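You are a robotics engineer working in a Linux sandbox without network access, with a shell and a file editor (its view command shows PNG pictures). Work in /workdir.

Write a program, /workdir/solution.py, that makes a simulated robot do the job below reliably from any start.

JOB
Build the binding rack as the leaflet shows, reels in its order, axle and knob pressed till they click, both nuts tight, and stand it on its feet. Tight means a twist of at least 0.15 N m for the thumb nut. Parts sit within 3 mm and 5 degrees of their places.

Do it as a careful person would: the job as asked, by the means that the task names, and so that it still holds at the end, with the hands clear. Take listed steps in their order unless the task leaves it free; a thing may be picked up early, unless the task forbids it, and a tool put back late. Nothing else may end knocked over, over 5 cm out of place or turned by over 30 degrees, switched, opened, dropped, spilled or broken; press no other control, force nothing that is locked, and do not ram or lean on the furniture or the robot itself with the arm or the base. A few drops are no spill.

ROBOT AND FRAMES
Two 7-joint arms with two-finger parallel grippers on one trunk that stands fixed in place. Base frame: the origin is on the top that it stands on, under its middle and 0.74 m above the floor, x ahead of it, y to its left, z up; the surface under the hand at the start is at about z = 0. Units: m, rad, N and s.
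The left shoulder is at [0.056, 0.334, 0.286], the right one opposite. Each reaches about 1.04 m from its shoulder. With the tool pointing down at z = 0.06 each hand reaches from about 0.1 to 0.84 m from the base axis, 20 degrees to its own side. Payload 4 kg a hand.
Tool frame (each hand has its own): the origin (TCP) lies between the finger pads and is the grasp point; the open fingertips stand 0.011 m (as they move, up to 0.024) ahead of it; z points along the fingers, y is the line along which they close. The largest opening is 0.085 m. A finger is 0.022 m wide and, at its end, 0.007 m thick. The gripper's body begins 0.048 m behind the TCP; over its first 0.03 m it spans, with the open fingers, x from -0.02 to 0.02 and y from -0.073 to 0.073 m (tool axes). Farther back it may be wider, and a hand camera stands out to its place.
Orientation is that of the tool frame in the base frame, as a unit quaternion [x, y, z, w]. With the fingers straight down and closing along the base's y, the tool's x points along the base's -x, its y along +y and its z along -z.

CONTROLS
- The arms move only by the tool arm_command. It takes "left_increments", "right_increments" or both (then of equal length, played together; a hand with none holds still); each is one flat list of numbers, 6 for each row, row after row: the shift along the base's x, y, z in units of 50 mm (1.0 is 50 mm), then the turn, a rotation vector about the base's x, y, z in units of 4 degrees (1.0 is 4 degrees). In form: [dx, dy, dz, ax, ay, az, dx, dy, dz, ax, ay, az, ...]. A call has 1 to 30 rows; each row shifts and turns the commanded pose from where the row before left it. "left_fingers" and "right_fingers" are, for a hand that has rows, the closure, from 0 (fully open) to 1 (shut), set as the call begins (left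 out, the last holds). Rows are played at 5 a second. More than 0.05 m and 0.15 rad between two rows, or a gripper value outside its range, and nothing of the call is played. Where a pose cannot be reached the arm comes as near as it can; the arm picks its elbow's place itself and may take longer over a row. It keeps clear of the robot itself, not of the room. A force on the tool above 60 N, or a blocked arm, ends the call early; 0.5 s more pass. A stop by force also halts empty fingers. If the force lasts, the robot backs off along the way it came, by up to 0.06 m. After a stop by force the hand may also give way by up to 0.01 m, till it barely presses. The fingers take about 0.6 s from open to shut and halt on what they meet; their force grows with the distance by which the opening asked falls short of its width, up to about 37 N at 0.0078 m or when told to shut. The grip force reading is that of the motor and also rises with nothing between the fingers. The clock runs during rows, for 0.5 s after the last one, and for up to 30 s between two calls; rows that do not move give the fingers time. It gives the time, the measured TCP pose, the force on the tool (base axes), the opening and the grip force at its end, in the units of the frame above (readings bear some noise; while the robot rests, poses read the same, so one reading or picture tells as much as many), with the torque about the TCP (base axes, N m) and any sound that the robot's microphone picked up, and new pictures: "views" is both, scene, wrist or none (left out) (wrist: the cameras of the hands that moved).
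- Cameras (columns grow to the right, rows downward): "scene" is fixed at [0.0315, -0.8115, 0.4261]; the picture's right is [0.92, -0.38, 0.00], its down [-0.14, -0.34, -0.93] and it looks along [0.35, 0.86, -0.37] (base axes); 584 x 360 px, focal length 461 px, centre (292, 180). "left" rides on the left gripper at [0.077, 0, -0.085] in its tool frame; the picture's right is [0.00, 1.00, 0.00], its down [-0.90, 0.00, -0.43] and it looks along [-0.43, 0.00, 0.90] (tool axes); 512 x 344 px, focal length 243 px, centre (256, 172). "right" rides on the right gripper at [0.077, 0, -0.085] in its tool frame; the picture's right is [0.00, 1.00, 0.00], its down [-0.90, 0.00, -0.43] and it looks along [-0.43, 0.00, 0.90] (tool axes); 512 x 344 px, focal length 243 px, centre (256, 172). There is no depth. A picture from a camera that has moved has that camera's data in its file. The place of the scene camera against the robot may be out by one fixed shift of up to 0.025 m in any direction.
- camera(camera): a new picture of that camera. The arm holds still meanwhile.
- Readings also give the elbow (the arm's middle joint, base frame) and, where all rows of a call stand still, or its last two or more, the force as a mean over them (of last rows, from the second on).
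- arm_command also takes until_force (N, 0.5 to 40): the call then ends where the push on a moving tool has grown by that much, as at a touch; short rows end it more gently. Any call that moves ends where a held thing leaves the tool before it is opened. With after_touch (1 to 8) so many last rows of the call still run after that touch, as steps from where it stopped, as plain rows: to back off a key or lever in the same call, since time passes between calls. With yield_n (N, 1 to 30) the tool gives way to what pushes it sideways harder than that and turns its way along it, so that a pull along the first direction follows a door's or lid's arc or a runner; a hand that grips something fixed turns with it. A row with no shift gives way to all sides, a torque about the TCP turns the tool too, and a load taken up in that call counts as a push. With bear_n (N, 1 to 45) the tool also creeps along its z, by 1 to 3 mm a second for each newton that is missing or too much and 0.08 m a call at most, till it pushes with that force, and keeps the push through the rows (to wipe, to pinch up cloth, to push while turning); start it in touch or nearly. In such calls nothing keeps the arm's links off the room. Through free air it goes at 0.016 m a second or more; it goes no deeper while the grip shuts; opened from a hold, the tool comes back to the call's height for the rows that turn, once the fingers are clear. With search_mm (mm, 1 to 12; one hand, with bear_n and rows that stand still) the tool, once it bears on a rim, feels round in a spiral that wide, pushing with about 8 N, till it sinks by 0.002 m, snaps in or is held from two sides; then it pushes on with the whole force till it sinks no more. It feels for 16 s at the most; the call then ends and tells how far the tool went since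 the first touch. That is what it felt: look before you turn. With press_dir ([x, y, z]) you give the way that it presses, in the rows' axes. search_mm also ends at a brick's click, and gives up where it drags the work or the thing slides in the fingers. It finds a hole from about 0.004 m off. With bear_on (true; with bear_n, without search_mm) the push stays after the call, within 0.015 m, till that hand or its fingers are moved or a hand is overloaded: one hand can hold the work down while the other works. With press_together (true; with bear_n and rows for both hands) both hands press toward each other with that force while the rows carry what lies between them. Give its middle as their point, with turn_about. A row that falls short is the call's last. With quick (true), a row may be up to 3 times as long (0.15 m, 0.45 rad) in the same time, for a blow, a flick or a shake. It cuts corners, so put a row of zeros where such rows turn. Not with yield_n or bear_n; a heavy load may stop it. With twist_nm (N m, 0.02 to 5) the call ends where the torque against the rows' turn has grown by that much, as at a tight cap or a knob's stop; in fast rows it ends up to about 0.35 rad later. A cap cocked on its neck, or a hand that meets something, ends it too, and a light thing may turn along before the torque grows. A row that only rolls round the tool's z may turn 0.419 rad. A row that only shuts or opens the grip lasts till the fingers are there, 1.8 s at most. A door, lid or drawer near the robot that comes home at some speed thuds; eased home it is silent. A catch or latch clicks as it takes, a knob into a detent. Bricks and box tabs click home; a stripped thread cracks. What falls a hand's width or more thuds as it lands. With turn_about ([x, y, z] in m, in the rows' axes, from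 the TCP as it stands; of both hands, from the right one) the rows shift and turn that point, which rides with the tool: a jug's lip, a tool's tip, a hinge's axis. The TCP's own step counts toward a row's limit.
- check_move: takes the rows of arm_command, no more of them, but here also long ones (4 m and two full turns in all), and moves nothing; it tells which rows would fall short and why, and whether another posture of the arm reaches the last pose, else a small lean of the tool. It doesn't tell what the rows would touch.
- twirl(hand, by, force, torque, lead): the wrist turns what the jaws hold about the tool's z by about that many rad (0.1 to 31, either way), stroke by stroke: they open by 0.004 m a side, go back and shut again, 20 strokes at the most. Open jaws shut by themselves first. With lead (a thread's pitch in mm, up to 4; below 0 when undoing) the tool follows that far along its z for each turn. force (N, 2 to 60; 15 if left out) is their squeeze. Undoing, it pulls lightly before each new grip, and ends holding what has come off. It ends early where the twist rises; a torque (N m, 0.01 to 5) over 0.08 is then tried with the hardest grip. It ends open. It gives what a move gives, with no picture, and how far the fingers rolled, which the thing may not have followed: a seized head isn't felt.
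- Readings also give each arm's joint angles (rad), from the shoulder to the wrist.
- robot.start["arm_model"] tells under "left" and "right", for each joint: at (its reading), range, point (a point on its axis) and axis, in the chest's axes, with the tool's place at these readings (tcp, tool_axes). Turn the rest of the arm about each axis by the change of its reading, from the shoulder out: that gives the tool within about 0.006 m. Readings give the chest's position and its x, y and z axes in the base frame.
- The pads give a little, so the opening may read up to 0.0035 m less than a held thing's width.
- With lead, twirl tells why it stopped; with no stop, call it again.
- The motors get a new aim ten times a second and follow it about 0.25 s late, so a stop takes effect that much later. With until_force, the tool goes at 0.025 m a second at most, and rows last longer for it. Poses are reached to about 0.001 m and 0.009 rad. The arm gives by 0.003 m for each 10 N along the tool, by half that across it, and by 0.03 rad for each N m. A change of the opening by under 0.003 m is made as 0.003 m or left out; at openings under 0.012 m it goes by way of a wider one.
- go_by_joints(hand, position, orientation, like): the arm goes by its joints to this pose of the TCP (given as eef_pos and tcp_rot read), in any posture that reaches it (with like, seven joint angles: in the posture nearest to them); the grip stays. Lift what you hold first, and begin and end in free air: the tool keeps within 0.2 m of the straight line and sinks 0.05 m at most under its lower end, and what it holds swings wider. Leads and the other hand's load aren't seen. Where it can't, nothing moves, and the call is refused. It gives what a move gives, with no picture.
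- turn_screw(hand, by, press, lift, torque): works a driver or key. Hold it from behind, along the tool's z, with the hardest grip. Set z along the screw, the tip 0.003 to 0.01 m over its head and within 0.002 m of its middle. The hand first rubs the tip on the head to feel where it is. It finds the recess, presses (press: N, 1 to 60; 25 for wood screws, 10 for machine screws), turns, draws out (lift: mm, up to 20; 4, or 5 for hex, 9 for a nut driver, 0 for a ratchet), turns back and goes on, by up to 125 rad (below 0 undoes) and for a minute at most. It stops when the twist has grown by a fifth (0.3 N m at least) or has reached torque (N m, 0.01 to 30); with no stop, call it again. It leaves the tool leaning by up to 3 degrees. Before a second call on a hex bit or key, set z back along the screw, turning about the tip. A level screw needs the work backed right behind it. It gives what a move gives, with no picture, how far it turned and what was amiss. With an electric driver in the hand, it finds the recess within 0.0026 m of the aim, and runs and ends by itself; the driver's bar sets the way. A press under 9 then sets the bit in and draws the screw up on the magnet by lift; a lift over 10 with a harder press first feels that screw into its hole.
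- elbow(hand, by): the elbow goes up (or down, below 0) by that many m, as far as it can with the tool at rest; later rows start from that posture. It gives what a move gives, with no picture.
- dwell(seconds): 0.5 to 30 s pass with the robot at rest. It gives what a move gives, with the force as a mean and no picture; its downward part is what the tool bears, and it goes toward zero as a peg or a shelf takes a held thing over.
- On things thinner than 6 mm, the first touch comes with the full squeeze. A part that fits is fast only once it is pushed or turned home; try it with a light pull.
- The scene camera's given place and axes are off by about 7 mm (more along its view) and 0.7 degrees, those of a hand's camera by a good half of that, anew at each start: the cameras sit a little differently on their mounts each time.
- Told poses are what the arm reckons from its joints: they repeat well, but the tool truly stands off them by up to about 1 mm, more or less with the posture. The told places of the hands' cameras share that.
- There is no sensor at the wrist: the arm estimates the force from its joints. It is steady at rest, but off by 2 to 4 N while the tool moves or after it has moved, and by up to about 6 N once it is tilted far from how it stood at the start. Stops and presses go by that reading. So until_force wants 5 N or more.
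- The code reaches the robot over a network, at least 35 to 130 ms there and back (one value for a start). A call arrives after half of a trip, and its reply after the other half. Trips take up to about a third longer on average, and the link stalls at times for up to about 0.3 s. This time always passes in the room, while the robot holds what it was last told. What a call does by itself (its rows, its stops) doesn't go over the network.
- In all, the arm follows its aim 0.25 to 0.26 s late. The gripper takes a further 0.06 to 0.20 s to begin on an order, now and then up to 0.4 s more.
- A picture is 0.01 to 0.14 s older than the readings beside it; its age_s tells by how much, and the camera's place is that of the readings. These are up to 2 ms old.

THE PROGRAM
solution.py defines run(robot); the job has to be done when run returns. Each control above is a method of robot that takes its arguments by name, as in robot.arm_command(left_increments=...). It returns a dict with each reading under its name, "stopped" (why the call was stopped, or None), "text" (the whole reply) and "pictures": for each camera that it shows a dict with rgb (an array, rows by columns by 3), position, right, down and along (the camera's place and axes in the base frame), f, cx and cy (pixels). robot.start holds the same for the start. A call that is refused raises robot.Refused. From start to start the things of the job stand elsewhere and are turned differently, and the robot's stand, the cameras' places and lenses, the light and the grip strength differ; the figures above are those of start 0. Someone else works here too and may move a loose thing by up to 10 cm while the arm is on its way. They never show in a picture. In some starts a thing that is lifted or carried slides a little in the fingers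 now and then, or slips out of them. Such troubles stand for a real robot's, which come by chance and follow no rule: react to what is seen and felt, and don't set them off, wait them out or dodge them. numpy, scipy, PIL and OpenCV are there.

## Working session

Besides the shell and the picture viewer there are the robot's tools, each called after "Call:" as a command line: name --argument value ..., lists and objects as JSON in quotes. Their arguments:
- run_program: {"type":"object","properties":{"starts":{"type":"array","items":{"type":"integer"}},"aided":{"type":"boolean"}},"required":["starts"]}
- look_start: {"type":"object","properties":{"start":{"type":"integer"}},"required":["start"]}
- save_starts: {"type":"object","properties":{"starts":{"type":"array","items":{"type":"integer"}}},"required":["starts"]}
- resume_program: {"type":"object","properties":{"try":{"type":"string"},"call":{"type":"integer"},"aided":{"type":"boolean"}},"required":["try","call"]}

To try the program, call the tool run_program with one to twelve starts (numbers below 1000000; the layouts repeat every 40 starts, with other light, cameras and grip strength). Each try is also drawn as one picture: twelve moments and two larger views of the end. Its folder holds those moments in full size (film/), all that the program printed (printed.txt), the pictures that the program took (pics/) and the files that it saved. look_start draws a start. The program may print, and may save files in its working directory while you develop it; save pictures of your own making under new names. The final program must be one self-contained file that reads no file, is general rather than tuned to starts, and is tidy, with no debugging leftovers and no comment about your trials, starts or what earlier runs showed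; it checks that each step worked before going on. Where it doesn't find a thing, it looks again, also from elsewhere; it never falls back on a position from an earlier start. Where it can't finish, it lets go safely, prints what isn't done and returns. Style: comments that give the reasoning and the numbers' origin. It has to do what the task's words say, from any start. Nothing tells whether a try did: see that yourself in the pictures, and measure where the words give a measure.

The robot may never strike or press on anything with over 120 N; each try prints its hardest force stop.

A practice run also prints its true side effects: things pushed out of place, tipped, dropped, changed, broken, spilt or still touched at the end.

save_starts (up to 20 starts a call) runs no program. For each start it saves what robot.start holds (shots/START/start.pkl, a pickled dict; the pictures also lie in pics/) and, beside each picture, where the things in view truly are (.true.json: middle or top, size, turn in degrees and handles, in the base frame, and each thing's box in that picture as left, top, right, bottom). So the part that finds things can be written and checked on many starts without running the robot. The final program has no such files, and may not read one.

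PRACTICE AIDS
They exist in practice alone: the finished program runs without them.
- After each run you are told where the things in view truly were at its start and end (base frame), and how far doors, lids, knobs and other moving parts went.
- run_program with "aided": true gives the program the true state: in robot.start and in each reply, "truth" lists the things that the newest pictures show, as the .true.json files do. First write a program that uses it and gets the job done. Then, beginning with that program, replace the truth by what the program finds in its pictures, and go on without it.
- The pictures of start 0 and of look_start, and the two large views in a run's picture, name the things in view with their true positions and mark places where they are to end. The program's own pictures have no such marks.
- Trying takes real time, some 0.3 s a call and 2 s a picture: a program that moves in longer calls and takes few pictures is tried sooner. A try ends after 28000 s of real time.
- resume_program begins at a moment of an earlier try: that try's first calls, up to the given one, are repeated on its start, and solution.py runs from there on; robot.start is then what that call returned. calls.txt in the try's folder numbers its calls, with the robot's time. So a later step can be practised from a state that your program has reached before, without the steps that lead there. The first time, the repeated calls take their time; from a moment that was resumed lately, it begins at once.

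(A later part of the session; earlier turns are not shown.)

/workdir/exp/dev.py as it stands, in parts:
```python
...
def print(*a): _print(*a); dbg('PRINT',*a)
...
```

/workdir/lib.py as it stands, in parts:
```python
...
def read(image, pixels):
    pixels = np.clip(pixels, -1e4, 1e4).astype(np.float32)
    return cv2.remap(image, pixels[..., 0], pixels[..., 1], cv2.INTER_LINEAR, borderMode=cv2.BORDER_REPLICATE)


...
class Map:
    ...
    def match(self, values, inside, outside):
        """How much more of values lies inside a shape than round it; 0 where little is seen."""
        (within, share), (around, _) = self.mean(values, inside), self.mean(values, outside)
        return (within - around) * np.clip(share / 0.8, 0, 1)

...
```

```bash
cd /workdir && sed -n 1,135p src/c_things.py; sed -n 330,400p src/k_job.py
```

```text
# ------------------------------------------------------------------ the things on the bench
def circle(radius, count, middle=(0, 0, 0)):
    """Points of a level circle, and their outward normals."""
    normals = np.array([level(a) for a in (np.arange(count) + 0.5) * 2 * np.pi / count])
    return middle + radius * normals, normals


def border(corners, spacing):
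    """Points along a level, anticlockwise polygon, clear of its corners, and their normals."""
    points, normals = [], []
    for a, b in zip(corners, np.roll(corners, -1, axis=0)):
        count = max(1, int(np.linalg.norm(b - a) / spacing))
        points += [a + (b - a) * share for share in (np.arange(count) + 1) / (count + 1)]
        normals += [np.cross(unit(b - a), Z)] * count
    return np.array(points), np.array(normals)


def cylinder_outline(eye, radius, bottom, top, roundings=(0, 0)):
    """The silhouette of an upright cylinder: points, tangents and directions out of it."""
    rim, normals = circle(radius, 12 + int(radius / 0.001))
    faces_eye = ((eye - rim) * normals).sum(1) > 0
    points, tangents, out = [], [], []
    for z, up, rounding in zip((bottom, top), (-1, 1), roundings):
        # It runs along a rim where just one of the two faces there shows.
        shows = faces_eye != (up * (eye[2] - z) > 0)
        tangents.append(np.cross(Z, normals[shows]))
        out.append(normals[shows] + up * Z)
        # On a rounded rim, it runs where the ray grazes the rounding.
        core = rim[shows] + z * Z - rounding * out[-1]
        grazed = unit(np.cross(tangents[-1], core - eye))
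        points.append(core + rounding * grazed * np.sign((grazed * out[-1]).sum(1, keepdims=True)))
    if np.hypot(*eye[:2]) > 1.5 * radius:
        zs = line([bottom], [top], 0.005)[1:-1]
        for sign in (-1, 1):
            normal = level(heading(eye) + sign * np.arccos(radius / np.hypot(*eye[:2])))
            points.append(radius * normal + zs * Z)
            tangents.append(np.tile(Z, (len(zs), 1)))
            out.append(np.tile(normal, (len(zs), 1)))
    return np.vstack(points), np.vstack(tangents), np.vstack(out)


CHEEK_SHAPE = np.array(
    [(-STEM_HALF, BAR_TOP, 0), (-BAR_HALF, BAR_TOP, 0), (-BAR_HALF, FOOT, 0), (BAR_HALF, FOOT, 0),
     (BAR_HALF, BAR_TOP, 0), (STEM_HALF, BAR_TOP, 0)]
    + [(STEM_HALF * np.cos(a), STEM_TOP * np.sin(a), 0) for a in np.linspace(0, np.pi, 13)])
HOLDER_SHAPE = np.array([(-1, -1, 0), (1, -1, 0), (1, 1, 0), (-1, 1, 0)]) * [*HOLDER_HALF, 0]
# The sheet's own frame (x to the right, y up the page) on its stand, which faces along -x.
SHEET = Pose((0, 0, 0.007), np.column_stack([-Y, turn(Y, -LEAFLET_SLOPE) @ X, turn(Y, -LEAFLET_SLOPE) @ Z]))
SHEET_SHAPE = np.array([(-0.5, 0, 0), (0.5, 0, 0), (0.5, 1, 0), (-0.5, 1, 0)]) * [LEAFLET_W, LEAFLET_H, 0]
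BOARDS = {'frame': (CHEEK_SHAPE, BOARD), 'cheek': (CHEEK_SHAPE, BOARD), 'holder': (HOLDER_SHAPE, HOLDER_H)}
HOLES = {'frame': [(0 * Z, 0.0042)], 'cheek': [(0 * Z, 0.006)] + [(rod, 0.0038) for rod in RODS], 'holder': []}
AXLE_PIECES = [(COLLAR_R, AXLE_STUB, AXLE_STUB + COLLAR_H), (AXLE_R, AXLE_STUB + COLLAR_H, AXLE_LENGTH)]
HOLDER_SEATS = [('axle', Pose((SOCKET_X, 0, HOLDER_H - AXLE_STUB)))] + [
    ('sleeve', Pose((x, 0, HOLDER_H))) for x in PEG_XS]
SMALL_PARTS = {'spacer': 5, 'nut': 2, 'knob': 1}
ONE_WAY = ('axle', 'knob')       # the other turned parts go on with either end first


@functools.cache
def own_balls(kind):
    """Spheres that fill a thing, in its own frame."""
    if kind == 'leaflet':
        # The sheet rises from its foot along x; its stand fills the room behind it.
        sheet = [SHEET.at((x, y, -0.010)) for y in np.linspace(0.008, LEAFLET_H - 0.008, 14)
                 for x in np.linspace(-1, 1, 19) * (LEAFLET_W / 2 - 0.01)]
        stand = [(x, y, z) for y in (-0.195, 0.195) for z in np.arange(0.015, 0.24, 0.028)
                 for x in np.arange(0.04 + z / np.tan(LEAFLET_SLOPE), 0.21, 0.028)]
        return balls(sheet + stand, 0.018)
    if kind == 'holder':
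        (x, y), pegs = HOLDER_HALF, [(x, 0, z) for x in PEG_XS for z in np.arange(0.02, PEG_TOP, 0.006)]
        return np.vstack([slab_balls(-x, x, -y, y, HOLDER_H), balls(pegs, 0.004)])
    if kind in BOARDS:
        rods = [balls(line(rod + BOARD * Z, rod + (TIP_Z - 0.002) * Z, 0.006), ROD_R + 0.0005)
                for rod in RODS if kind == 'frame']
        return np.vstack([slab_balls(-BAR_HALF, BAR_HALF, FOOT, BAR_TOP, BOARD),
                          slab_balls(-STEM_HALF, STEM_HALF, BAR_TOP - 0.01, STEM_TOP, BOARD)] + rods)
    radius, height, _ = TURNED[kind]
    if height > 3 * radius:
        return balls(line(0.6 * radius * Z, (height - 0.6 * radius) * Z, radius), 1.08 * radius)
    r = min(height / 2, 0.008)
    return np.vstack([balls(circle(radius - r, int(4 * radius / r), z * Z)[0], r + 0.001)
                      for z in np.unique([r, height / 2, height - r])]
                     + [balls(height / 2 * Z, min(radius, height / 2))])


class Thing:
    """A part, the holder or the leaflet. Its origin is on its underside, with z up.

    A thing that sits on another one rides with it: its seat is then its pose on that carrier.
    """

    def __init__(self, kind, pose, colour=None):
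        self.kind, self.colour = kind, colour
        self.name = f'{colour} {kind}' if colour else kind
        self.carrier, self.seat, self.riders = None, pose, []
        self.lost = False            # it is not where the pose says
        self.askew = False           # it leans on something, or lies on top of it
        self.mishaps = 0             # how much has gone wrong since it was last taken
        self.rescues = 0             # how often it was reached for in an awkward spot
        self.leads = []              # where it has been sighted since it was last taken
        self.turned = 0.0            # how far a nut has been screwed on
        self.gripped = None          # the fingers' opening when they took it

    @property
    def pose(self):
        return self.carrier.pose @ self.seat if self.carrier else self.seat

    @pose.setter
    def pose(self, pose):
        self.seat = self.carrier.pose.inverse() @ pose if self.carrier else pose

    def put_on(self, carrier, seat):
        """Make it a rider of a carrier, or (None) a loose thing again."""
        if self.carrier:
            self.carrier.riders.remove(self)
        if carrier:
            carrier.riders.append(self)
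        self.carrier, self.seat = carrier, seat

    @property
    def height(self):
        return {**BOARDS, **TURNED, 'leaflet': (0, 0)}[self.kind][1]

    @property
    def middle(self):
        return self.pose.at((0, (FOOT + STEM_TOP) / 2 * (self.kind in ('frame', 'cheek')), self.height / 2))

    @property
    def fallen(self):
        return abs(self.pose.R[2, 2]) < 0.5

    def balls(self):
        own = own_balls(self.kind)
        return balls(self.pose.at(own[:, :3]), own[:, 3])

            except (Trouble, self.robot.Refused) as mishap:
                print('Mishap:', mishap)
                tries += 1
                self.mishaps += 1
                for thing in filter(None, self.held.values()):
                    thing.mishaps += not self.frame.lost
                if isinstance(mishap, NoRoom):
                    # Only if things lie otherwise than thought can planning again help.
                    tries += 3
                    for thing in mishap.things:
                        thing.lost = True
        raise Trouble('that did not get better with more tries')

    def prepare(self):
        """While the frame is bare and easy to carry, move it if it lies badly for the work to come."""
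        for _ in range(4):
            if self.workable():
                return
            with contextlib.suppress(NoRoom):
                self.make_room(self.workable, [self.frame])

    def build(self):
        self.persist(self.prepare)
        while self.done <= len(STEPS):
            self.persist(self.step)

    def park(self):
        """Put down what the hands still hold and take them out of the way, as far as that works."""
        for action, hand in itertools.product((self.withdraw, self.put_down, self.go_home), HANDS):
            if self.homes and (self.held[hand] or action != self.put_down):
                with contextlib.suppress(Trouble, self.robot.Refused):
                    action(hand)


def run(robot):
    job = Job(robot)
    try:
        job.survey()
        job.build()
    except (Trouble, robot.Refused) as mishap:
        left = [kind for kind, _ in STEPS[job.done:]]
        print(f'Stopped: {mishap}. Not done:', ', '.join(left + ['standing the rack up']))
    else:
        print('The rack is built and stands on its feet.' if job.clicks >= len(job.push_fits) else
              'The rack stands on its feet. Not done: the knob or the axle has come out again.')
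    job.park()
```

```bash
cd /workdir && cat > tmp/fi.py <<'E'
import glob,re,collections,numpy as np
out=collections.defaultdict(list)
for f in sorted(glob.glob('runs/0[2-5]*/dev.txt')):
    L=open(f).read().split('\n')
    for i,l in enumerate(L):
        m=re.match(r'== feel_in SHORT (?:\w+ )?(\w+) \[(.*)\] (True|False)',l)
        if m:
            p=np.array(m[2].split(),float)
            for j in range(i+1,min(i+40,len(L))):
                n=re.match(r'\s+feel_in -> (\w+) \[(.*)\]',L[j])
                if n:
                    q=np.array(n[2].split(),float); out[m[1],m[3]].append('%s:z%.1f/%s%d/%.1f'%(f[5:8]+f[14:-8].join('__')[:-1],p[2]*1000,n[1][0],j-i-1,1000*np.linalg.norm((p-q)[:2]))); break
for k,v in out.items(): print(k,len(v),' '.join(v[-40:]) if k[1]=='True' else '')
E
./py tmp/fi.py; cat off.py mock.py; grep -n "TURNED = " -A6 src/a_head.py; grep -n "AXLE_R\|ROD_R\|TIP_Z" src/a_head.py
```

```text
('spacer', 'True') 66 031_98:z214.5/T1/1.9 031_98:z216.0/F24/3.3 031_98:z214.9/T8/2.2 031_99:z213.1/T1/1.5 034_80:z213.2/T5/1.8 034_80:z213.0/T1/1.4 034_81:z213.8/F24/1.8 034_81:z213.6/F24/1.6 034_82:z212.9/T1/2.3 034_83:z213.0/T2/0.5 034_83:z212.8/T2/0.9 034_85:z212.9/T1/0.7 034_85:z213.1/T1/0.9 034_86:z214.0/T1/2.3 034_86:z215.2/T1/1.7 034_86:z212.6/T1/1.2 034_88:z213.0/T1/1.7 035_129:z213.0/T4/2.0 035_129:z213.7/T2/1.1 035_131:z212.9/T1/2.0 035_132:z211.8/T1/0.4 035_134:z212.9/T1/1.6 035_137:z213.4/T2/1.0 035_139:z213.8/T1/1.2 035_141:z213.0/T1/1.7 035_142:z214.7/T9/2.9 035_142:z212.4/T1/1.6 035_142:z215.1/T9/2.6 035_142:z212.9/T1/1.1 036_144:z213.5/T2/1.3 036_144:z213.2/T2/0.9 036_145:z212.7/T2/1.4 036_146:z211.9/T1/1.4 036_162:z213.3/T1/1.1 036_164:z213.4/T1/1.6 036_165:z212.0/T1/1.8 036_166:z213.7/T2/0.2 036_167:z212.6/T1/0.7 053_533:z214.9/T1/1.6 053_550:z214.0/T2/1.1
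('sleeve', 'False') 179 
('cheek', 'False') 33 
('knob', 'True') 41 025_3:z213.6/T1/1.1 025_5:z213.0/T1/1.2 025_8:z212.8/T7/2.4 025_9:z214.2/T1/1.6 030_42:z212.5/T1/1.2 030_53:z215.5/F24/2.6 030_53:z215.3/F24/2.2 030_57:z213.4/T1/0.9 030_61:z213.8/T2/1.3 030_65:z214.2/T8/1.6 031_100:z213.3/T3/0.4 031_102:z212.5/T1/1.8 031_104:z214.5/T1/1.8 031_107:z213.3/T1/0.4 031_97:z213.3/T1/1.4 031_98:z213.6/T1/1.1 031_99:z213.5/T12/1.5 032_102:z212.9/T1/2.0 033_102:z212.7/T1/1.7 034_80:z213.8/T3/1.6 034_81:z213.0/T4/1.3 034_82:z212.7/T1/1.2 034_85:z212.8/T1/1.4 034_86:z213.2/T1/1.9 034_88:z213.1/T1/1.7 034_95:z213.5/T1/0.9 035_129:z214.9/T1/1.9 035_129:z213.0/T1/1.2 035_132:z213.2/T1/1.1 035_134:z213.4/T1/0.9 035_138:z212.1/T1/1.0 035_140:z213.5/T3/0.9 035_142:z213.7/T1/1.7 036_144:z213.8/T1/1.0 036_162:z213.0/T1/0.9 036_163:z212.6/T1/0.9 036_164:z212.3/T1/0.9 036_165:z213.3/T1/1.6 053_533:z213.4/T1/1.3 053_543:z213.6/T4/0.7
('nut', 'True') 22 025_12:z214.4/T1/1.1 025_9:z213.4/T1/1.6 026_0:z214.3/T3/0.9 026_0:z220.3/T16/3.0 026_0:z216.7/T4/1.5 026_11:z214.9/T2/1.5 026_14:z215.1/T1/1.5 026_8:z214.1/T1/1.6 026_9:z214.4/T1/1.5 029_15:z214.6/T1/2.6 029_16:z215.0/T1/2.2 029_24:z214.4/T1/0.6 029_24:z215.4/T3/1.0 031_100:z211.5/F24/3.2 031_104:z214.7/T5/1.8 034_80:z215.0/T1/1.6 034_82:z214.5/T1/2.2 034_85:z214.8/T1/1.7 034_96:z215.0/T1/2.2 035_130:z214.9/T1/2.9 035_132:z215.0/T1/2.4 036_166:z215.5/T2/1.6
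('sleeve', 'True') 88 031_107:z215.2/T1/2.1 031_98:z215.0/T1/1.5 031_98:z215.0/T1/1.3 031_99:z215.1/T1/2.0 031_99:z214.5/T11/3.2 031_99:z215.2/T1/2.4 034_80:z214.8/T1/2.5 034_81:z214.8/T1/1.7 034_82:z214.9/T1/1.7 034_83:z214.6/T1/2.0 034_84:z214.6/T1/1.3 034_84:z213.4/F24/4.7 034_84:z211.2/F24/1.8 034_85:z215.1/T1/1.4 034_86:z214.9/T1/2.1 034_86:z214.9/T1/1.4 034_93:z215.1/T1/2.2 034_96:z214.9/T1/2.3 035_131:z215.1/T1/2.0 035_131:z214.3/T1/1.4 035_131:z215.2/T1/1.8 035_134:z215.0/T1/1.5 035_134:z213.7/T1/1.5 035_139:z214.5/T1/1.7 035_139:z215.0/T1/2.4 035_143:z214.8/T1/1.2 036_145:z214.3/T1/2.4 036_146:z215.3/T4/1.6 036_147:z215.4/T1/2.0 036_160:z214.8/T1/2.5 036_160:z214.5/T1/1.8 036_161:z215.4/T1/1.9 036_161:z215.1/T1/2.3 036_162:z215.3/T2/1.3 036_162:z211.3/T1/1.6 036_163:z215.1/T1/1.7 036_163:z215.1/T1/1.7 036_165:z214.6/T1/2.1 036_165:z215.1/T1/1.9 053_533:z213.0/T2/1.7
('reel', 'True') 2 025_7:z215.3/T2/2.1 034_86:z214.7/T1/2.0
('reel', 'False') 5 
('spacer', 'False') 5 
('cheek', 'True') 7 026_1:z213.2/T1/1.1 029_16:z214.0/T4/1.0 030_50:z214.6/T20/0.2 031_98:z214.3/T1/1.4 036_145:z213.6/T4/1.8 036_162:z216.5/T13/2.2 053_550:z214.9/T20/3.2
('axle', 'True') 25 028_0:z14.9/T2/1.3 028_1:z16.2/F24/4.2 028_1:z15.6/F24/4.8 028_1:z15.5/F24/3.4 029_13:z25.8/F24/2.2 029_13:z22.6/T14/3.4 029_13:z20.1/T5/2.6 029_13:z17.5/T5/0.9 029_13:z15.5/T3/1.9 029_13:z13.5/T1/2.0 029_13:z10.4/T2/1.0 029_17:z13.6/F24/1.3 029_17:z10.3/T24/1.0 030_42:z13.7/T1/1.1 030_51:z12.9/F24/2.1 031_104:z14.3/T6/0.9 031_107:z14.0/T1/1.7 034_81:z19.0/F24/2.6 034_85:z12.0/T2/1.6 035_129:z14.6/T2/1.7 035_141:z14.4/T11/4.0 040_39:z11.4/F24/1.3 040_39:z14.3/F24/2.4 041_39:z14.1/T10/3.4 053_543:z13.7/T21/3.7
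import sys; sys.path.insert(0,'/workdir')
from tools import *
from lib import *
import lib, time
np.set_printoptions(precision=4,suppress=True,linewidth=170)
def views_of(d, calibrated=False):
    mounts={h:np.zeros(6) for h in HANDS}; V=[]
    D=[r for f in sorted(glob.glob(d+'/views*.pkl')) for r in dumps(f)]
    for i,r in enumerate(D):
        h=r['hand'] or HANDS[i%2]
        v=View(r['picture'],r['mount'] if calibrated else mounts[h],Pose(r['p'],r['R']),r['opening'],r['parts']); v.hand=h; v.rec=r; V.append(v)
    return V,mounts
SURV={int(d.split('start')[1]):d for d in sorted(glob.glob('/workdir/runs/009_*')+glob.glob('/workdir/runs/010_*'))}
KIND={'rack frame':'frame','spacer ring':'spacer','binding reel':'reel','rail sleeve':'sleeve','end cheek':'cheek','reel axle':'axle','thumb nut':'nut','axle knob':'knob'}
def true_things(tr):
    T=[]
    for t in tr:
        k=KIND.get(t['name'])
        if not k: continue
        P=lying([*t['centre'][:2],t['foot_top_z'][0]],np.radians(t['yaw']))
        if k in('frame','cheek'): P=P@Pose((0,0.033,0))
        T.append(Thing(k,P))
    return T
def draw(v,things,k=3,crop=None,scene=None):
    im=cv2.resize(v.rgb,None,fx=k,fy=k,interpolation=cv2.INTER_CUBIC)
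    for t in things:
        if t.kind=='leaflet': p=t.balls()[:,:3]; s=v.sees(p)
        else:
            p=t.outline(v.camera.p)[0]
            s=v.sees(p,np.vstack([o.balls() for o in (scene or things) if o is not t and o is not t.carrier]+[np.zeros((0,4))]))
        for u,ok in zip((v.project(p)+0.5)*k-0.5,s):
            if abs(u).max()<5000: cv2.circle(im,(int(round(u[0])),int(round(u[1]))),1,(0,255,0) if ok else (255,0,0),-1)
    return im
import mock
def world(s,cls):
    c,T=pickle.load(open('/workdir/tmp/worlds.pkl','rb'))[s]
    J=cls(mock.Mock(lib,s)); J.corner=c; J.floor=0.0
    J.things=[Thing(k,Pose(p,R),col) for k,col,p,R in T]
    h=J.all('holder')[0]
    for t in J.all('axle')+J.all('sleeve'): t.put_on(h,h.pose.inverse()@t.pose)
    J.order=list(REEL_HUES)
    J.find_homes()
    return J
import io
class _U(pickle.Unpickler):
    def persistent_load(s,n): return STEPS[int(n[4:])][1] if n.startswith("STEP") else getattr(lib,n)
def job_at(run,n):
    d,extra=_U(open('/workdir/runs/%s/ck_%d.pkl'%(run,n),'rb')).load()
    J=Job.__new__(Job); J.__dict__.update(d); s=int(run.split('start')[1])
    M=mock.Mock(lib,s%40); M.arms=J.arms; M.o=dict(J.reading); M.q={h:J.joints(h) for h in HANDS}; M.o['stopped']=None; M.o['text']=''; J.robot=M
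    for t in J.things: t.__dict__.setdefault('askew',False); t.__dict__.setdefault('mishaps',0); t.__dict__.setdefault('rescues',0)
    J.__dict__.setdefault('cleared',set()); J.__dict__.setdefault('mishaps',0)
    if isinstance(J.heard,list): J.heard=collections.Counter(snap=sum(t.kind in ONE_WAY for t in J.fast)); J.tight=J.fast
    return J,extra
def random_world(seed,cls):
    W=pickle.load(open('/workdir/tmp/worlds.pkl','rb')); rng=np.random.default_rng(seed); S=sorted(W)
    s=S[rng.integers(len(S))]; J=world(s,cls); F=J.fixtures[J.fixtures[:,2]<0.06]
    def gap(a,B):
        A=a.balls(); return (np.linalg.norm(A[:,None,:2]-B[:,:2],axis=2)-A[:,3:]-B[:,3]).min()
    placed=J.all('leaflet')
    for kind in ('holder','frame','cheek','reel','spacer','nut','knob'):
        pool=[(np.append(c,0)-Thing(k,Pose(p,R)).middle,Pose(p,R).yaw) for c,T in W.values() for k,col,p,R in T if k==kind]
        for t in J.all(kind):
            for n in range(10000):
                d,yaw=pool[rng.integers(len(pool))]
                xy=J.corner-d[:2]+rng.normal(0,0.015 if kind=='holder' else 0.04+n*1e-4,2)
                t.pose=lying(0*Z,yaw if kind=='holder' else rng.uniform(0,7)); t.pose=t.pose.moved(flat(np.append(xy,0)-t.middle))
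                b=t.balls()[:,:2]
                if gap(t,spheres_of(placed))>0.02 and gap(t,F)>0.012 and (b<J.corner-0.04).all() and (b>J.corner-(0.74,1.08)).all(): break
            placed.append(t)
    return J
_world=world
def world(s,cls,_r=[0]):
    if s<1000: return _world(s,cls)
    return random_world(s,cls)
"""Kinematic stand-in for the robot, for dry runs of the planner."""
import sys, numpy as np, pickle, os
sys.path.insert(0,'/workdir')
from tools import load
from scipy.spatial.transform import Rotation
class Mock:
    class Refused(Exception): pass
    def __init__(s,S,n):
        s.S=S; s.start=load(n); s.arms={h:S.Arm(s.start,h) for h in S.HANDS}; s.o=dict(s.start); s.o['text']=''
        s.q={h:np.array(s.start[h+'_joint angles']) for h in S.HANDS}
    def rd(s):
        s.o=dict(s.o)
        for h in s.q:
            _,_,p,R=s.arms[h].forward(s.q[h]); s.o[h+'_eef_pos']=list(p.round(4)); s.o[h+'_tcp_rot']=Rotation.from_matrix(R).as_quat(); s.o[h+'_joint angles']=s.q[h]
        return s.o
    def go_by_joints(s,hand,position,orientation,like):
        s.o['t']+=0.8+np.abs(s.q[hand]-like).max()/0.35; s.q[hand]=np.array(like); return s.rd()
    def arm_command(s,**k):
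        for h in s.q:
            if h+'_fingers' in k: s.o[h+'_gripper_width']=0.085*(1-k[h+'_fingers'])
            _,_,p,R=s.arms[h].forward(s.q[h])
            for r in np.reshape(k.get(h+'_increments',[]),(-1,6)):
                p=p+r[:3]*0.05; R=Rotation.from_rotvec(r[3:]*np.radians(4)).as_matrix()@R; s.o['t']+=0.2
                s.q[h]=s.arms[h].follow(s.q[h][None],p[None],R[None])[0][0]
        return s.rd()
    def camera(s,camera): return {'pictures':s.start['pictures'],'text':''}
33:TURNED = {'reel': (0.028, 0.030, 0.006), 'spacer': (0.0115, 0.010, 0.006),
34-          'sleeve': (0.009, 0.087, 0.0038), 'nut': (0.013, 0.013, 0.003),
35-          'knob': (0.013, 0.020, 0.0), 'axle': (AXLE_R, AXLE_LENGTH, 0.0),
36-          'rod': (ROD_R, TIP_Z, 0.0)}
37-# Radius by which their lower and upper rims are rounded.
38-ROUNDINGS = {'reel': (0.001, 0.001), 'spacer': (0.0005, 0.0005), 'nut': (0.0008, 0.0008), 'knob': (0.0003, 0.0045)}
39-# The holder is a board with a socket for the axle and four pegs for the sleeves, along x.
28:ROD_R, AXLE_R = 0.003, 0.005
29:TIP_Z = 0.215                    # where the rods and the seated axle end
30:OVER_ALL = TIP_Z + 0.015         # a height that clears everything on the bench
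35:          'knob': (0.013, 0.020, 0.0), 'axle': (AXLE_R, AXLE_LENGTH, 0.0),
36:          'rod': (ROD_R, TIP_Z, 0.0)}
```

```bash
cd /workdir && for r in 031_start98 034_start81 030_start53 031_start100 034_start84; do echo "#### $r"; grep -v -E "^ +[0-9]+ t|ckpt" runs/$r/dev.txt | sed -E 's/(None|True) ([0-9]+\/[0-9.]+ )([0-9]+\/[0-9.]+ )*/\1 \2/' | grep -B4 -A6 "feel_in -> False" | cut -c1-150 | head -34; done
```

```text
#### 031_start98
    OFF v228 spacer ring [0.278, 0.106, 0.258] tilt 0 nearest spacer [ 5.  2. -0.] held 
    measure_hold v[228] spacer None 17/0.71 moved [-0.4 -0.2  1. ] turn [-0.2  0.4  0. ] est-true [4.6 2.  0.9] tilt 0
    measure v228 frame True 139/0.83 moved [ 0.4  0.2 -0. ] turn [ 0.  -0.  -0.3] est-true [ 1.6 -0.5  0.5] tilt 0 dyaw -0.1
== feel_in SHORT spacer [0.2165 0.0769 0.216 ] True
    feel_in -> False [0.2198 0.0772 0.2151] cpu 0
PRINT Mishap: the spacer does not come to rest in its place
== bring left spacer frame [0.2165 0.0771 0.097 ] [ 0. -0.  1.]
    OFF v262 spacer ring [0.279, 0.106, 0.257] tilt 2 nearest spacer [4. 2. 1.] held 
    measure_hold v[262] spacer None 16/0.75 moved [-0.1 -0.1  0.2] turn [ 0.  -0.1  0. ] est-true [4.  1.7 1.3] tilt 2
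    measure v262 frame True 139/0.84 moved [ 0.1  0.1 -0. ] turn [0. 0. 0.] est-true [ 2.7 -0.4  0.5] tilt 0 dyaw -0.1
== feel_in SHORT spacer [0.2171 0.0771 0.2149] True
#### 034_start81
== bring left axle frame [0.343  0.0965 0.002 ] [-0.  0.  1.]
    measure_hold v[43] axle None 35/0.89 moved [ 0.  0. -0.] turn [ 0. -0. -0.] est-true [0.3 0.5 0.1] tilt 0
    measure v43 frame True 87/0.98 moved [-0.   0.3 -0. ] turn [-0.  -0.  -0.1] est-true [-0.  -0.4  0.5] tilt 0 dyaw -0.1
== feel_in SHORT axle [0.344  0.0967 0.019 ] True
    feel_in -> False [0.3418 0.0953 0.0187] cpu 0
PRINT Mishap: the axle does not come to rest in its place
== bring left axle frame [0.3429 0.0969 0.002 ] [-0.  0.  1.]
    OFF v77 reel axle [0.343, 0.098, 0.143] tilt 0 nearest axle [ 0. -0. 15.] held 
    OFF v82 reel axle [0.343, 0.098, 0.143] tilt 0 nearest axle [ 0. -0. 15.] held 
    measure_hold v[77, 82] axle None 70/0.49 moved [ -0.    0.6 -12.3] turn [-0.3  0.1  0. ] est-true [0.2 0.6 3.2] tilt 0
    measure v77 frame True 88/0.99 moved [-1.4 -1.  -0. ] turn [-0.  -0.  -1.2] est-true [-0.4 -0.4  0.5] tilt 0 dyaw -0.3
--
== bring right spacer frame [0.3425 0.0937 0.137 ] [0. 0. 1.]
    measure_hold v[394] spacer None 17/0.76 moved [-0.  -0.2 -1.6] turn [0. 0. 0.] est-true [-1.7  2.2 -0.8] tilt 0
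    measure v394 frame True 134/0.90 moved [-0.1 -0.2 -0. ] turn [-0.   0.   0.1] est-true [ 0.3 -0.7  0.5] tilt 0 dyaw 0.6
== feel_in SHORT spacer [0.3435 0.094  0.2138] True
    feel_in -> False [0.3425 0.0955 0.2119] cpu 0
PRINT Mishap: the spacer does not come to rest in its place
== bring right spacer frame [0.3425 0.0935 0.137 ] [0. 0. 1.]
    measure_hold v[428] spacer None 17/0.94 moved [-0.1  0.1  0.4] turn [0.2 0.2 0. ] est-true [-1.2  1.7 -0.7] tilt 2
    measure v428 frame True 135/0.87 moved [ 0.2  0.  -0. ] turn [-0.  0. -0.] est-true [ 0.5 -0.6  0.5] tilt 0 dyaw 0.6
== feel_in SHORT spacer [0.3428 0.0936 0.2136] True
    feel_in -> False [0.3428 0.092  0.2131] cpu 0
PRINT Mishap: the spacer does not come to rest in its place
== put_down right spacer
== bring right spacer None [ 0.24  -0.     0.004] [0. 0. 1.]
    measure_hold v[467] spacer None 17/1.00 moved [-0.1  0.1  0.4] turn [0.2 0.3 0. ] est-true [-2.5  1.1 -0.5] tilt 4
    lower -> spacer off seat [-0.5  0.5 -4.7] cpu 0
== find spacer [ 0.24  -0.     0.004] 0
#### 030_start53
== bring right knob frame [ 0.3779 -0.1289  0.202 ] [-0.  0.  1.]
    measure_hold v[391] knob None 23/0.91 moved [ 0.  -0.  -0.6] turn [0.3 0.2 0. ] 
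    measure v391 frame True 254/0.66 moved [ 0.4 -0.1  0. ] turn [ 0.  -0.   0.3] est-true [ 0.3 -0.9  0.5] tilt 0 dyaw 0.2
== feel_in SHORT knob [ 0.3785 -0.1291  0.2155] True
    feel_in -> False [ 0.3811 -0.1289  0.2152] cpu 0
PRINT Mishap: the knob does not come to rest in its place
== bring right knob frame [ 0.3783 -0.1288  0.202 ] [-0.  0.  1.]
    measure_hold v[427] knob None 23/0.96 moved [ 0.1 -0.1  0.1] turn [0.1 0.1 0. ] 
    measure v427 frame True 248/0.66 moved [-0.  -0.1  0. ] turn [ 0. -0. -0.] est-true [ 0.3 -1.   0.5] tilt 0 dyaw 0.1
== feel_in SHORT knob [ 0.3783 -0.129   0.2153] True
    feel_in -> False [ 0.3761 -0.1291  0.2149] cpu 0
PRINT Mishap: the knob does not come to rest in its place
== put_down right knob
== bring right knob None [0.28  0.05  0.004] [0. 0. 1.]
    measure_hold v[465] knob None 23/0.52 moved [ 5.1 -1.4  0.4] turn [-0.2 -0.7  0. ] 
    measure_hold v[468] knob None 22/0.95 moved [-0.   0.  -0.4] turn [0.1 0.2 0. ] 
    lower -> knob off seat [ 0.2 -0.3 -3.8] cpu 0
#### 031_start100
== bring left nut frame [0.4572 0.0001 0.202 ] [0. 0. 1.]
    measure_hold v[478] nut None 15/1.00 moved [-0.4  0.5  0.3] turn [0.2 0.1 0. ] 
    measure v478 frame True 242/0.72 moved [ 0.8 -0.5 -0. ] turn [ 0.  -0.   0.5] est-true [-0.1  0.6  0.5] tilt 0 dyaw -0.3
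== feel_in SHORT nut [ 0.4582 -0.0003  0.2115] True
    feel_in -> False [ 0.4575 -0.0034  0.2109] cpu 1
PRINT Mishap: the nut does not come to rest in its place
== bring left nut frame [0.4582 0.0002 0.202 ] [0. 0. 1.]
    OFF v514 rail sleeve [0.408, 0.088, 0.058] tilt 0 nearest sleeve [-9. -2. -1.]  
    OFF v514 rail sleeve [0.407, 0.087, 0.145] tilt 0 nearest sleeve [-8. -1. -1.]  
    measure_hold v[514] nut None 15/1.00 moved [ 0.4 -0.6 -0.6] turn [-0.3 -0.1 -0. ] 
    measure v514 frame True 243/0.60 moved [ 1.7  2.9 -0. ] turn [ 0.  -0.  -5.7] est-true [ 0.6 -0.5  0.5] tilt 0 dyaw -0.1
#### 034_start84
== bring left sleeve frame [0.4155 0.0918 0.101 ] [ 0. -0.  1.]
    measure_hold v[440] sleeve None 39/0.97 moved [-0.3  0.7  0.1] turn [0.4 0.  0. ] est-true [ 0.   0.4 -0.7] tilt 0
    measure v440 frame True 276/0.85 moved [0.2 0.1 0. ] turn [ 0.   0.  -0.3] est-true [-1.7 -1.   0.5] tilt 0 dyaw 0.0
== feel_in SHORT sleeve [0.4149 0.0915 0.2134] True
    feel_in -> False [0.4184 0.0947 0.2121] cpu 0
PRINT Mishap: the sleeve does not come to rest in its place
== bring left sleeve frame [0.4154 0.0916 0.101 ] [ 0. -0.  1.]
    measure_hold v[479] sleeve None 41/0.83 moved [ 0.3  0.2 -1.6] turn [ 0.2 -0.3  0. ] est-true [ 1.3  2.9 -3.6] tilt 1
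    measure v479 frame True 274/0.86 moved [ 0.  -0.3  0. ] turn [ 0.   0.  -0.2] est-true [-1.7 -1.2  0.5] tilt 0 dyaw -0.2
== feel_in SHORT sleeve [0.4155 0.0917 0.2112] True
    feel_in -> False [0.4173 0.0916 0.2107] cpu 0
PRINT Mishap: the sleeve does not come to rest in its place
== put_down left sleeve
== bring left sleeve None [0.2   0.05  0.004] [0. 0. 1.]
    OFF v514 rail sleeve [0.201, -0.026, 0.09] tilt 2 nearest sleeve [-1.  3. -4.] held 
    measure_hold v[514] sleeve None 41/0.98 moved [0.5 0.4 0.5] turn [ 0.4 -0.2 -0. ] est-true [-0.9  3.6 -3.7] tilt 2
    lower -> sleeve off seat [ 0.3  0.1 -7.4] cpu 0
```

```bash
cd /workdir && grep -l "resting_poses" tmp/*.py | xargs ls -t | head; cat tmp/sl.py | head -60; cat src/j_rack.py | sed -n 1,125p; nproc
```

```text
tmp/c436c.py
tmp/t2.py
tmp/e3.py
tmp/t8.py
tmp/t9.py
tmp/t7.py
tmp/e30.py
tmp/e_2.py
import re,glob,numpy as np
rows=[];allb=[]
for f in sorted(glob.glob('runs/0[23][0-9]_*/dev.txt')):
    for l in open(f):
        m=re.match(r'\s+measure_hold v(\[.*?\]) (.*?) None (.*) moved \[(.*?)\] turn \[(.*?)\](.*)',l)
        if not m: continue
        sc=[float(x.split('/')[1]) for x in m[3].split()]
        if len(sc)!=15: continue
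        mv=np.array(m[4].split(),float)
        allb.append((m[2].split()[-1],max(sc[:3]),max(sc),np.linalg.norm(mv)))
        if np.linalg.norm(mv)>2.5: print(f[5:-8],m[1],m[2],'snug %.2f best %.2f(%d)'%(max(sc[:3]),max(sc),np.argmax(sc)//3),mv,m[5],m[6][:50])
for k in sorted({a[0] for a in allb}):
    s=np.array([a[1] for a in allb if a[0]==k and a[3]<2.5]); print(k,len(s),np.percentile(s,[0,2,5,10,50]).round(2))
# ------------------------------------------------------------------- handling the rack itself
# Seats on the frame. The axle's collar ends 3 mm over the board; a spacer and a reel add 40 mm.
AXLE_SEAT = Pose((BOARD - AXLE_STUB) * Z)
SPACER_SEATS = [Pose((BOARD + COLLAR_H + 0.04 * k) * Z) for k in range(5)]
REEL_SEATS = [seat.raised(TURNED['spacer'][1]) for seat in SPACER_SEATS[:4]]
SLEEVE_SEATS = [Pose(rod + (BOARD + k * TURNED['sleeve'][1]) * Z) for k in (0, 1) for rod in RODS]
CHEEK_SEAT = Pose((BOARD + 2 * TURNED['sleeve'][1]) * Z)
NUT_SEATS = [Pose(rod + CHEEK_SEAT.p + BOARD * Z) for rod in RODS]
KNOB_SEAT = CHEEK_SEAT.raised(BOARD)
NUT_TURNS = 6    # from where its thread catches down to the cheek: 6 mm at a pitch of 1 mm


def side_grips(kind, point, headings, leans, **options):
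    """Grips on the rack by a hand that leans over to one of these headings (degrees)."""
    return [Grip(kind, lean, point, toward + 180 * (lean < 0), **options) for toward in headings for lean in leans]


# Grips in the frame's own axes. A reel is held from the stem's side, a sleeve from outside.
REEL_GRIPS = [grip for seat in REEL_SEATS[1:3]
              for grip in side_grips('reel', seat.p, range(0, 181, 20), (55, 68, -55, -68), low=0.001)]
SLEEVE_GRIPS = [side_grips('sleeve', rod + 0.05 * Z, range(first, first + 161, 20), (55, 68, -55, -68), low=0.01)
                for rod, first in zip(RODS, (130, -110))]
BAR_GRIPS = [grip for sign in (-1, 1) for grip in side_grips(
    'frame', (0.06 * sign, RODS[0, 1], 0), [90 - 90 * sign], (38, 48, -62), width=BAR_TOP - FOOT)]
STEM_GRIPS = [grip for y in (-0.035, -0.01) for grip in side_grips(
    'frame', y * Y, [90], (0, 20, 40, -1, -20, -40, -60), width=2 * STEM_HALF)]
ROD_GRIPS = [Grip('rod', lean, rod, side, low=low) for rod in RODS for side in range(0, 360, 30)
             for lean, low in ((0, 0.165), (38, 0.10))]
NUT_GRIP = Grip('nut', 0, low=0.0045)
# The finished rack hangs level from the middle of its end cheek.
TOP_GRIPS = [Grip('cheek', lean, CHEEK_SEAT.p - 0.035 * Y, side, 2 * STEM_HALF)
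             for lean in (0, 20, -20) for side in (90, -90)]


def tipped(pose, degrees):
    """The rack's pose when it is tipped over its feet's edge; at 90 it stands on them."""
    return pose @ Pose(FOOT * Y, turn(X, np.radians(degrees))) @ Pose(-FOOT * Y)


class RackHandler(Handler):
    """Holds, shifts and tips the frame with all that is on it, and turns the nuts."""

    @property
    def frame(self):
        return self.all('frame')[0]

    def route_ways(self, hand, grips, route):
        """Ways that come straight in to a grip, take the frame through some poses, and go out again."""
        options = []
        for grip in grips:
            out = grip.pose @ Pose(-0.11 * Z)
            options.append((0, [route[0] @ out] + [pose @ grip.pose for pose in route] + [route[-1] @ out], grip))
        room = dict(opening=grips[0].opening, others=self.at_home(other(hand)))
        clear = self.room(hand, **room).line_clearance(*sample_lines([poses[:2] for _, poses, _ in options]))
        return self.ways(hand, [option for option, gap in zip(options, clear) if gap > 0],
                         without=self.frame, **room)

    def moves(self, grips, route, limit=np.inf):
        """The best ways of either hand, up to a cost, to take the frame along a route if nothing stands on that."""
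        others = [self.fixtures, spheres_of(t for t in self.things if self.frame not in (t, t.carrier))]
        for a, b in zip(route, route[1:]):
            for share in np.linspace(0, 1, 2 + int(np.dot(a.distance(b), (1, 0.15)) / 0.02))[1:]:
                with supposing(self.frame, a.toward(b, share)):
                    places = spheres_of([self.frame])[:, :2]
                    if room_taken(self.frame, others, 0.002) or (places > self.corner - 0.02).any() \
                            or (places < self.corner - (BENCH_DEPTH, BENCH_WIDTH) + 0.05).any():
                        return []
        ways = [way for hand in HANDS for way in self.route_ways(hand, grips, route) if way.cost < limit]
        return list(itertools.islice(filter(self.leads_to, sorted(ways, key=lambda way: way.cost)[:6]), 2))

    def reach_round(self, way):
        """From the start of a way, measure the rack and put the open fingers round it."""
        hand, grip, expected = way.hand, way.tag, self.frame.pose
        self.measure(self.look(hand), self.frame)
        if np.dot(self.frame.pose.distance(expected), (1, 0.1)) > 0.012:
            raise Trouble('the frame has been moved')
        at = self.frame.pose @ grip.pose
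        self.way_out[hand] = grip.opening, 0, at @ Pose(-0.11 * Z)
        self.move(hand, at @ Pose(-0.06 * Z))
        if self.move(hand, at, step=0.005, touch=TOUCH + 3):
            self.frame.lost = True
            raise Trouble('the fingers met something at the frame')
        self.settle(hand, at)

    def move_rack(self, ways):
        """Take the frame along its route by the best way that a path leads to; False if none."""
        way = next(filter(self.approach, ways), None)
        if not way:
            return False
        hand, grip = way.hand, way.tag
        self.reach_round(way)
        self.close_on(hand, self.frame, grip)
        self.held[hand], self.hold[hand] = self.frame, grip.pose.inverse()
        # The rack's small correction since the planning applies to its whole route.
        correction = self.pose(hand) @ way.poses[1].inverse()
        correction = lying(flat(correction.p), correction.yaw)
        try:
            for pose in way.poses[2:-2]:
                self.move(hand, correction @ pose, step=0.01)
            self.move(hand, (correction @ way.poses[-2]).raised(0.002), step=0.01)
            self.move(hand, self.pose(hand).raised(-0.006), step=0.002, touch=TOUCH + 3)
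        except Trouble:
            self.frame.lost = True
            raise
        finally:
            self.held[hand] = None
            self.way_out[hand] = grip.opening, 0, self.pose(hand) @ Pose(-0.11 * Z)
        self.frame.pose = correction @ way.poses[-2] @ grip.pose.inverse()
        self.withdraw(hand)
        self.measure(self.look(hand), self.frame)
        return True

    def shifts(self, pose):
        """Ways to bring the lying frame to a pose.

        Bare or finished it is carried just over the bench or what lies on that, so that a
        slip does no harm. With loose parts on it, it is slid.
        """
        start, riders = self.frame.pose, self.frame.riders
        carries = [] if riders else itertools.product((STEM_GRIPS, ROD_GRIPS), (0.006, 0.04))
        for grips, lift in [(TOP_GRIPS, 0.006)] if riders and riders[-1].kind == 'knob' else carries:
            route = [start] + [start.toward(pose, share).raised(lift) for share in (0, 0.5, 1)] + [pose]
            if ways := self.moves(grips, route):
                return ways
        return self.moves(BAR_GRIPS, [start, pose])
2
```

```bash
cd /workdir && sed -n 105,262p src/b_arm.py; sed -n 150,260p src/e_motion.py
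```

```text
        The closed form for a ball shoulder and wrist is off by the links' 12 mm side
        steps, which follow() then takes out.
        """
        def roll_bend_roll(M, sign):
            return np.stack([np.arctan2(sign * M[:, 1, 2], sign * M[:, 0, 2]),
                             sign * np.arccos(np.clip(M[:, 2, 2], -1, 1)),
                             np.arctan2(sign * M[:, 2, 1], -sign * M[:, 2, 0])], 1)

        reach = p - R[:, :, 2] * self.hand - self.shoulder
        along = unit(reach)
        span = np.clip(np.linalg.norm(reach, axis=1), 0.15, self.upper + self.fore - 1e-4)
        bend = np.arccos((span ** 2 - self.upper ** 2 - self.fore ** 2) / (2 * self.upper * self.fore))
        ahead = (self.upper ** 2 - self.fore ** 2 + span ** 2) / (2 * span)
        up = unit(Z - along * along[:, 2:])
        out = np.cos(swivel)[:, None] * up + np.sin(swivel)[:, None] * np.cross(up, along)
        link = unit(along * ahead[:, None] + out * np.sqrt(self.upper ** 2 - ahead ** 2)[:, None])
        hinge = unit(np.cross(link, along)) * self.signs[3]
        upper = np.stack([np.cross(hinge, link), hinge, link], 2)
        a, b = roll_bend_roll(upper, 1), roll_bend_roll(upper, -1)
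        shoulder = np.where(((a ** 2).sum(1) <= (b ** 2).sum(1))[:, None], a, b)
        fore = upper @ turn(Y, bend * self.signs[3])
        rest = roll_bend_roll(fore.transpose(0, 2, 1) @ R @ self.tool.R.T, wrist)
        q = np.column_stack([shoulder, bend * self.signs[3], rest]) * self.signs
        return self.follow(q, p, R, rounds=4)

    def within(self, q):
        return ((q > self.LOW) & (q < self.HIGH)).all(-1)

    @staticmethod
    def strain(q):
        """A cost for nearness to the joints' ends, a straight elbow and a straight wrist."""
        q = np.abs(q)
        return ((np.maximum(q[..., [0, 2, 4, 6]] - 1.9, 0) ** 2).sum(-1) * 2
                + np.maximum(q[..., 3] - 2.3, 0) * 3 + np.maximum(0.6 - q[..., 3], 0) * 3
                + np.maximum(q[..., 5] - 1.8, 0) * 3 + np.maximum(0.45 - q[..., 5], 0) * 4)

    def link_balls(self, joints):
        """Middles of the LINKS spheres, from the joint places."""
        a, b = (joints[..., self.LINKS[:, k].astype(int), :] for k in (0, 1))
        return a + (b - a) * self.LINKS[:, 2:3]

    def body(self, q, opening):
        """The whole arm as an obstacle for the other one."""
        joints, _, p, R = self.forward(q)
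        wide = 0.03 + opening / 4
        hand = [((0, 0, -0.12), 0.055), ((0.07, 0, -0.10), 0.04), ((0.05, 0.025, -0.15), 0.04),
                ((0.05, -0.025, -0.15), 0.04), ((0, wide, -0.06), 0.04), ((0, -wide, -0.06), 0.04),
                ((0, opening / 2, 0), 0.03), ((0, -opening / 2, 0), 0.03)]
        return np.vstack([self.column, balls(self.link_balls(joints), self.LINKS[:, 3]),
                          balls(Pose(p, R).at([c for c, _ in hand]), [r for _, r in hand])])


class Room:
    """What one arm has to keep clear of, and with what in its hand.

    Clearances are what is left beyond a margin: 3 mm for the hand, whose place is known
    to about 1 mm, 15 mm for the links, and 12 mm more toward the robot itself, where the
    controller would step in. A load has none, since it may lie close by its neighbours.
    """
    FAR = 0.06

    def __init__(self, arm, things, robot_parts, corner, floor, opening, load, mates):
        """load is a list of boxes in the tool frame. It and the fingers may come as near as
        they like to the bench and to the spheres in mates."""
        self.arm, self.corner, self.floor = arm, corner, floor
        # The hand keeps 15 mm off the walls, unless a mate lies closer and so shows that there is room.
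        self.farthest = (mates[:, :2] + mates[:, 3:] - 0.004).max(0, initial=0).clip(corner - 0.015, corner + 0.005)
        margin = np.array([0, 0, 0, 0.012])
        self.cloud = np.vstack([mates, things, robot_parts + margin])
        for_hand = np.vstack([self.cloud, arm.column + margin]) + (0, 0, 0, 0.003)
        for_load = np.vstack([things, robot_parts, arm.column]) - (0, 0, 0, 0.002)
        self.boxes = [(pose, half, k < 2, for_hand[len(mates) * (k < 2):].astype(np.float32))
                      for k, (pose, half) in enumerate(hand_boxes(opening))]
        self.boxes += [(pose, half, True, for_load.astype(np.float32)) for pose, half in load]

    def hand_clearance(self, p, R):
        clear = np.full(len(p), self.FAR)
        for pose, half, may_touch, cloud in self.boxes:
            centres, radii = cloud[:, :3], cloud[:, 3]
            middle, axes = p + R @ pose.p, R @ pose.R
            spread = np.abs(axes) @ half
            above = middle[:, 2] - spread[:, 2] - self.floor
            above = np.where(above > -0.002, self.FAR, above) if may_touch and not self.floor \
                else above - 0.008
            clear = np.minimum(clear, np.minimum(above, (self.farthest - middle[:, :2] - spread[:, :2]).min(1)))
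            middle = middle.astype(np.float32)
            apart = (middle ** 2).sum(1)[:, None] + (centres ** 2).sum(1) - 2 * middle @ centres.T
            i, j = np.nonzero(apart < (np.linalg.norm(half) + radii + self.FAR / 2) ** 2)
            beyond = np.abs(np.einsum('nij,ni->nj', axes[i], centres[j] - middle[i])) - half
            gap = np.linalg.norm(np.maximum(beyond, 0), axis=1) + np.minimum(beyond.max(1), 0)
            np.minimum.at(clear, i, gap - radii[j])
        return clear

    def link_clearance(self, joints):
        middles = self.arm.link_balls(joints)
        radii = self.arm.LINKS[:, 3] + 0.015
        walls = np.minimum((self.corner - middles[..., :2]).min(-1), middles[..., 2] - self.floor)
        # The upper arm's root cannot shun a wall that stands close by the shoulder.
        root = np.where(np.arange(len(radii)) < 3, 0.015, 0)
        clear = (walls - radii + root).min(-1)
        cloud = self.cloud[self.cloud[:, 2] + self.cloud[:, 3] > middles[..., 2].min() - 0.12]
        centres = cloud[:, :3].astype(np.float32)
        for k, radius in enumerate(radii):
            middle = middles[:, k].astype(np.float32)
            apart = (middle ** 2).sum(1)[:, None] + (centres ** 2).sum(1) - 2 * middle @ centres.T
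            clear = np.minimum(clear, (np.sqrt(np.maximum(apart, 0)) - cloud[:, 3]).min(1) - radius)
        return np.minimum(clear, self.FAR)

    def line_clearance(self, p, R):
        """The hand's least clearance along each of the lines that sample_lines gives."""
        return self.hand_clearance(p.reshape(-1, 3), R.reshape(-1, 3, 3)).reshape(p.shape[:2]).min(1)

    @staticmethod
    def tightness(clearance):
        """A cost for a hand that has under 15 mm to spare."""
        return 80 * np.maximum(0.015 - clearance, 0)

    def clearance(self, q):
        joints, _, p, R = self.arm.forward(q)
        return np.minimum(self.hand_clearance(p, R), self.link_clearance(joints))

    def postures(self, options, q_now):
        """Rank ways to run through a few tool poses in straight lines.

        options is a list of (cost, poses), all with equally many poses. Gives a list of
        (cost, option's index, postures at the first and the last pose), the best first.
        """
        p, R = sample_lines([poses for _, poses in options])
        steps, clear = p.shape[1], self.line_clearance(p, R)
        tries = np.array(list(itertools.product(
            np.flatnonzero(clear > 0), np.radians([0, -12, 12, -25, 25, -45, 45]), (1, -1))))
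        if not len(tries):
            return []
        index, swivel = tries[:, 0].astype(int), tries[:, 1]
        q, good = self.arm.inverse(p[index, 0], R[index, 0], swivel, tries[:, 2])
        first, strain, links = q.copy(), np.zeros(len(q)), np.full(len(q), self.FAR)
        alive = np.flatnonzero(good & self.arm.within(q))
        for step in range(steps):
            if not len(alive):
                return []
            new, good = self.arm.follow(q[alive], p[index[alive], step], R[index[alive], step], 2)
            good &= self.arm.within(new) & (np.abs(new - q[alive]).max(1) < 0.45)
            q[alive] = new
            strain[alive] = np.maximum(strain[alive], self.arm.strain(new))
            if step % 2 == 0 or step == steps - 1:
                links[alive] = np.minimum(links[alive], self.link_clearance(self.arm.forward(new)[0]))
            alive = alive[good & (links[alive] > 0)]
        cost = (np.array([c for c, _ in options])[index] + strain + 0.4 * np.abs(swivel)
                + self.tightness(clear[index]) + 30 * np.maximum(0.035 - links, 0)
                + 0.15 * np.abs(first - q_now).max(1) + 0.03 * np.abs(first - q_now).sum(1))
        return [(cost[k], index[k], first[k], q[k]) for k in alive[np.argsort(cost[alive])]]

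    def path(self, q0, q1, seed, spare=0.015):
        """Postures that lead from q0 to q1 in straight joint moves, or None.

        The way keeps spare room beyond the margins, less only as near an end as is needed there.
        From an end within the margins it has to get out soon.

    def withdraw(self, hand):
        """Leave close quarters by the way in: straight up to a height, then to a pose.

        Whoever takes the hand close to something notes these in way_out, with the opening
        for empty fingers, so that it also gets out when a step breaks off.
        """
        if self.way_out[hand]:
            opening, height, pose = self.way_out[hand]
            if self.held[hand] is None:
                squeezing = self.reading[hand + '_gripper_force'] > 10
                self.set_opening(hand, max(opening, self.opening(hand) + 0.005 * squeezing))
            if self.pose(hand).p[2] < height - 0.003:
                self.move(hand, self.pose(hand).raised(height - self.pose(hand).p[2]), step=0.012)
            self.move(hand, pose)
            self.way_out[hand] = None

    # ---- planning
    def room(self, hand, opening=None, load=None, mate=None, others=None, without=None, snug=False):
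        """The obstacles for one arm.

        load is (thing, its pose in the tool frame), and mate the thing that it goes onto or
        comes off. others are spheres for the other arm, if that is not where it will be.
        without is a thing to leave out. With snug, the fingers keep no margin from things.
        """
        if load is None and self.held[hand] is not None:
            load = self.held[hand], self.hold[hand]
        gone = load[0] if load else without
        carried = [gone, *gone.riders] if gone else []
        mates = [t for t in ([mate, *mate.riders] if mate else []) if t not in carried]
        things = spheres_of(t for t in self.things if t not in carried + mates and not t.lost)
        return Room(self.arms[hand], cores(things) if snug else things,
                    np.vstack([MAST, self.body(other(hand)) if others is None else others]),
                    self.corner, self.floor, self.opening(hand) if opening is None else opening,
                    load[0].boxes(load[1]) if load else [], np.vstack([spheres_of(mates)] + [things] * snug))

    def ways(self, hand, options, **room):
        """Plan options of (cost, poses, tag); gives each option's best Way, the best first."""
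        ways = {}
        if options:
            for cost, k, *ends in self.room(hand, **room).postures([o[:2] for o in options], self.joints(hand)):
                _, poses, tag = options[k]
                across = max(0, poses[-1].p[1] * (-1 if hand == 'left' else 1))
                ways.setdefault(k, Way(cost + 4 * across, hand, poses, *ends, tag))
        return sorted(ways.values(), key=lambda way: way.cost)

    def travel(self, hand, q, tight=False):
        """Go by the joints to a posture; False if no way is found.

        Unless things are tight, the way gives everything a berth, the other arm a wide one.
        """
        room = self.room(hand, others=self.body(other(hand)) + (0, 0, 0, 0 if tight else 0.02))
        path = room.path(self.joints(hand), q, self.mishaps, 0.001 if tight else 0.015)
        for node in path or []:
            self.move_joints(hand, self.joints(hand), node)
        return path is not None

    def move_joints(self, hand, q0, q1):
        """One straight move of the joints.

        go_by_joints takes a detour where the tool would stray 0.2 m from its line or sink
        0.05 m under its lower end, and refuses some moves. So a move is halved till it keeps
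        well within those bounds and is accepted; a short one can also be made in rows.
        """
        _, _, p, R = self.arms[hand].forward(np.linspace(q0, q1, 11))
        strays = np.linalg.norm(p - np.linspace(p[0], p[-1], 11), axis=1).max()
        if strays < 0.1 and p[:, 2].min() > min(p[0, 2], p[-1, 2]) - 0.025:
            try:
                stopped = self.call('go_by_joints', hand=hand, position=p[-1].tolist(), like=q1.tolist(),
                                    orientation=Rotation.from_matrix(R[-1]).as_quat().tolist())
            except self.robot.Refused:
                if np.abs(q1 - q0).max() < 0.25:
                    self.move(hand, Pose(p[-1], R[-1]))
                    return
            else:
                self.check_hold(hand)
                if stopped:
                    raise Trouble(f'the {hand} arm was {stopped}')
                return
        self.move_joints(hand, q0, (q0 + q1) / 2)
        self.move_joints(hand, (q0 + q1) / 2, q1)

    def reach(self, ways):
        """Go to the first pose of the best of these ways that a path leads to, if any."""
        tries = [(way, False) for way in ways[:6]] + [(way, True) for way in ways[:2]]
        return next((way for way, tight in tries if self.travel(way.hand, way.q, tight)), None)

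    def view_options(self, target, distance, sides, leans=(0.0,)):
        """Poses that put a point in the middle of the picture; the first side is preferred."""
        options = []
        for side, lean in itertools.product(sides, leans):
            R = tool_axes(side, lean)
            pose = Pose(target - R @ (CAMERA_AT + distance * CAMERA_ALONG), R)
            options.append((abs(wrap(side - sides[0])) + 2 * abs(lean - leans[0]), [pose], None))
        return options


def other(hand):
    return HANDS[1 - HANDS.index(hand)]
```

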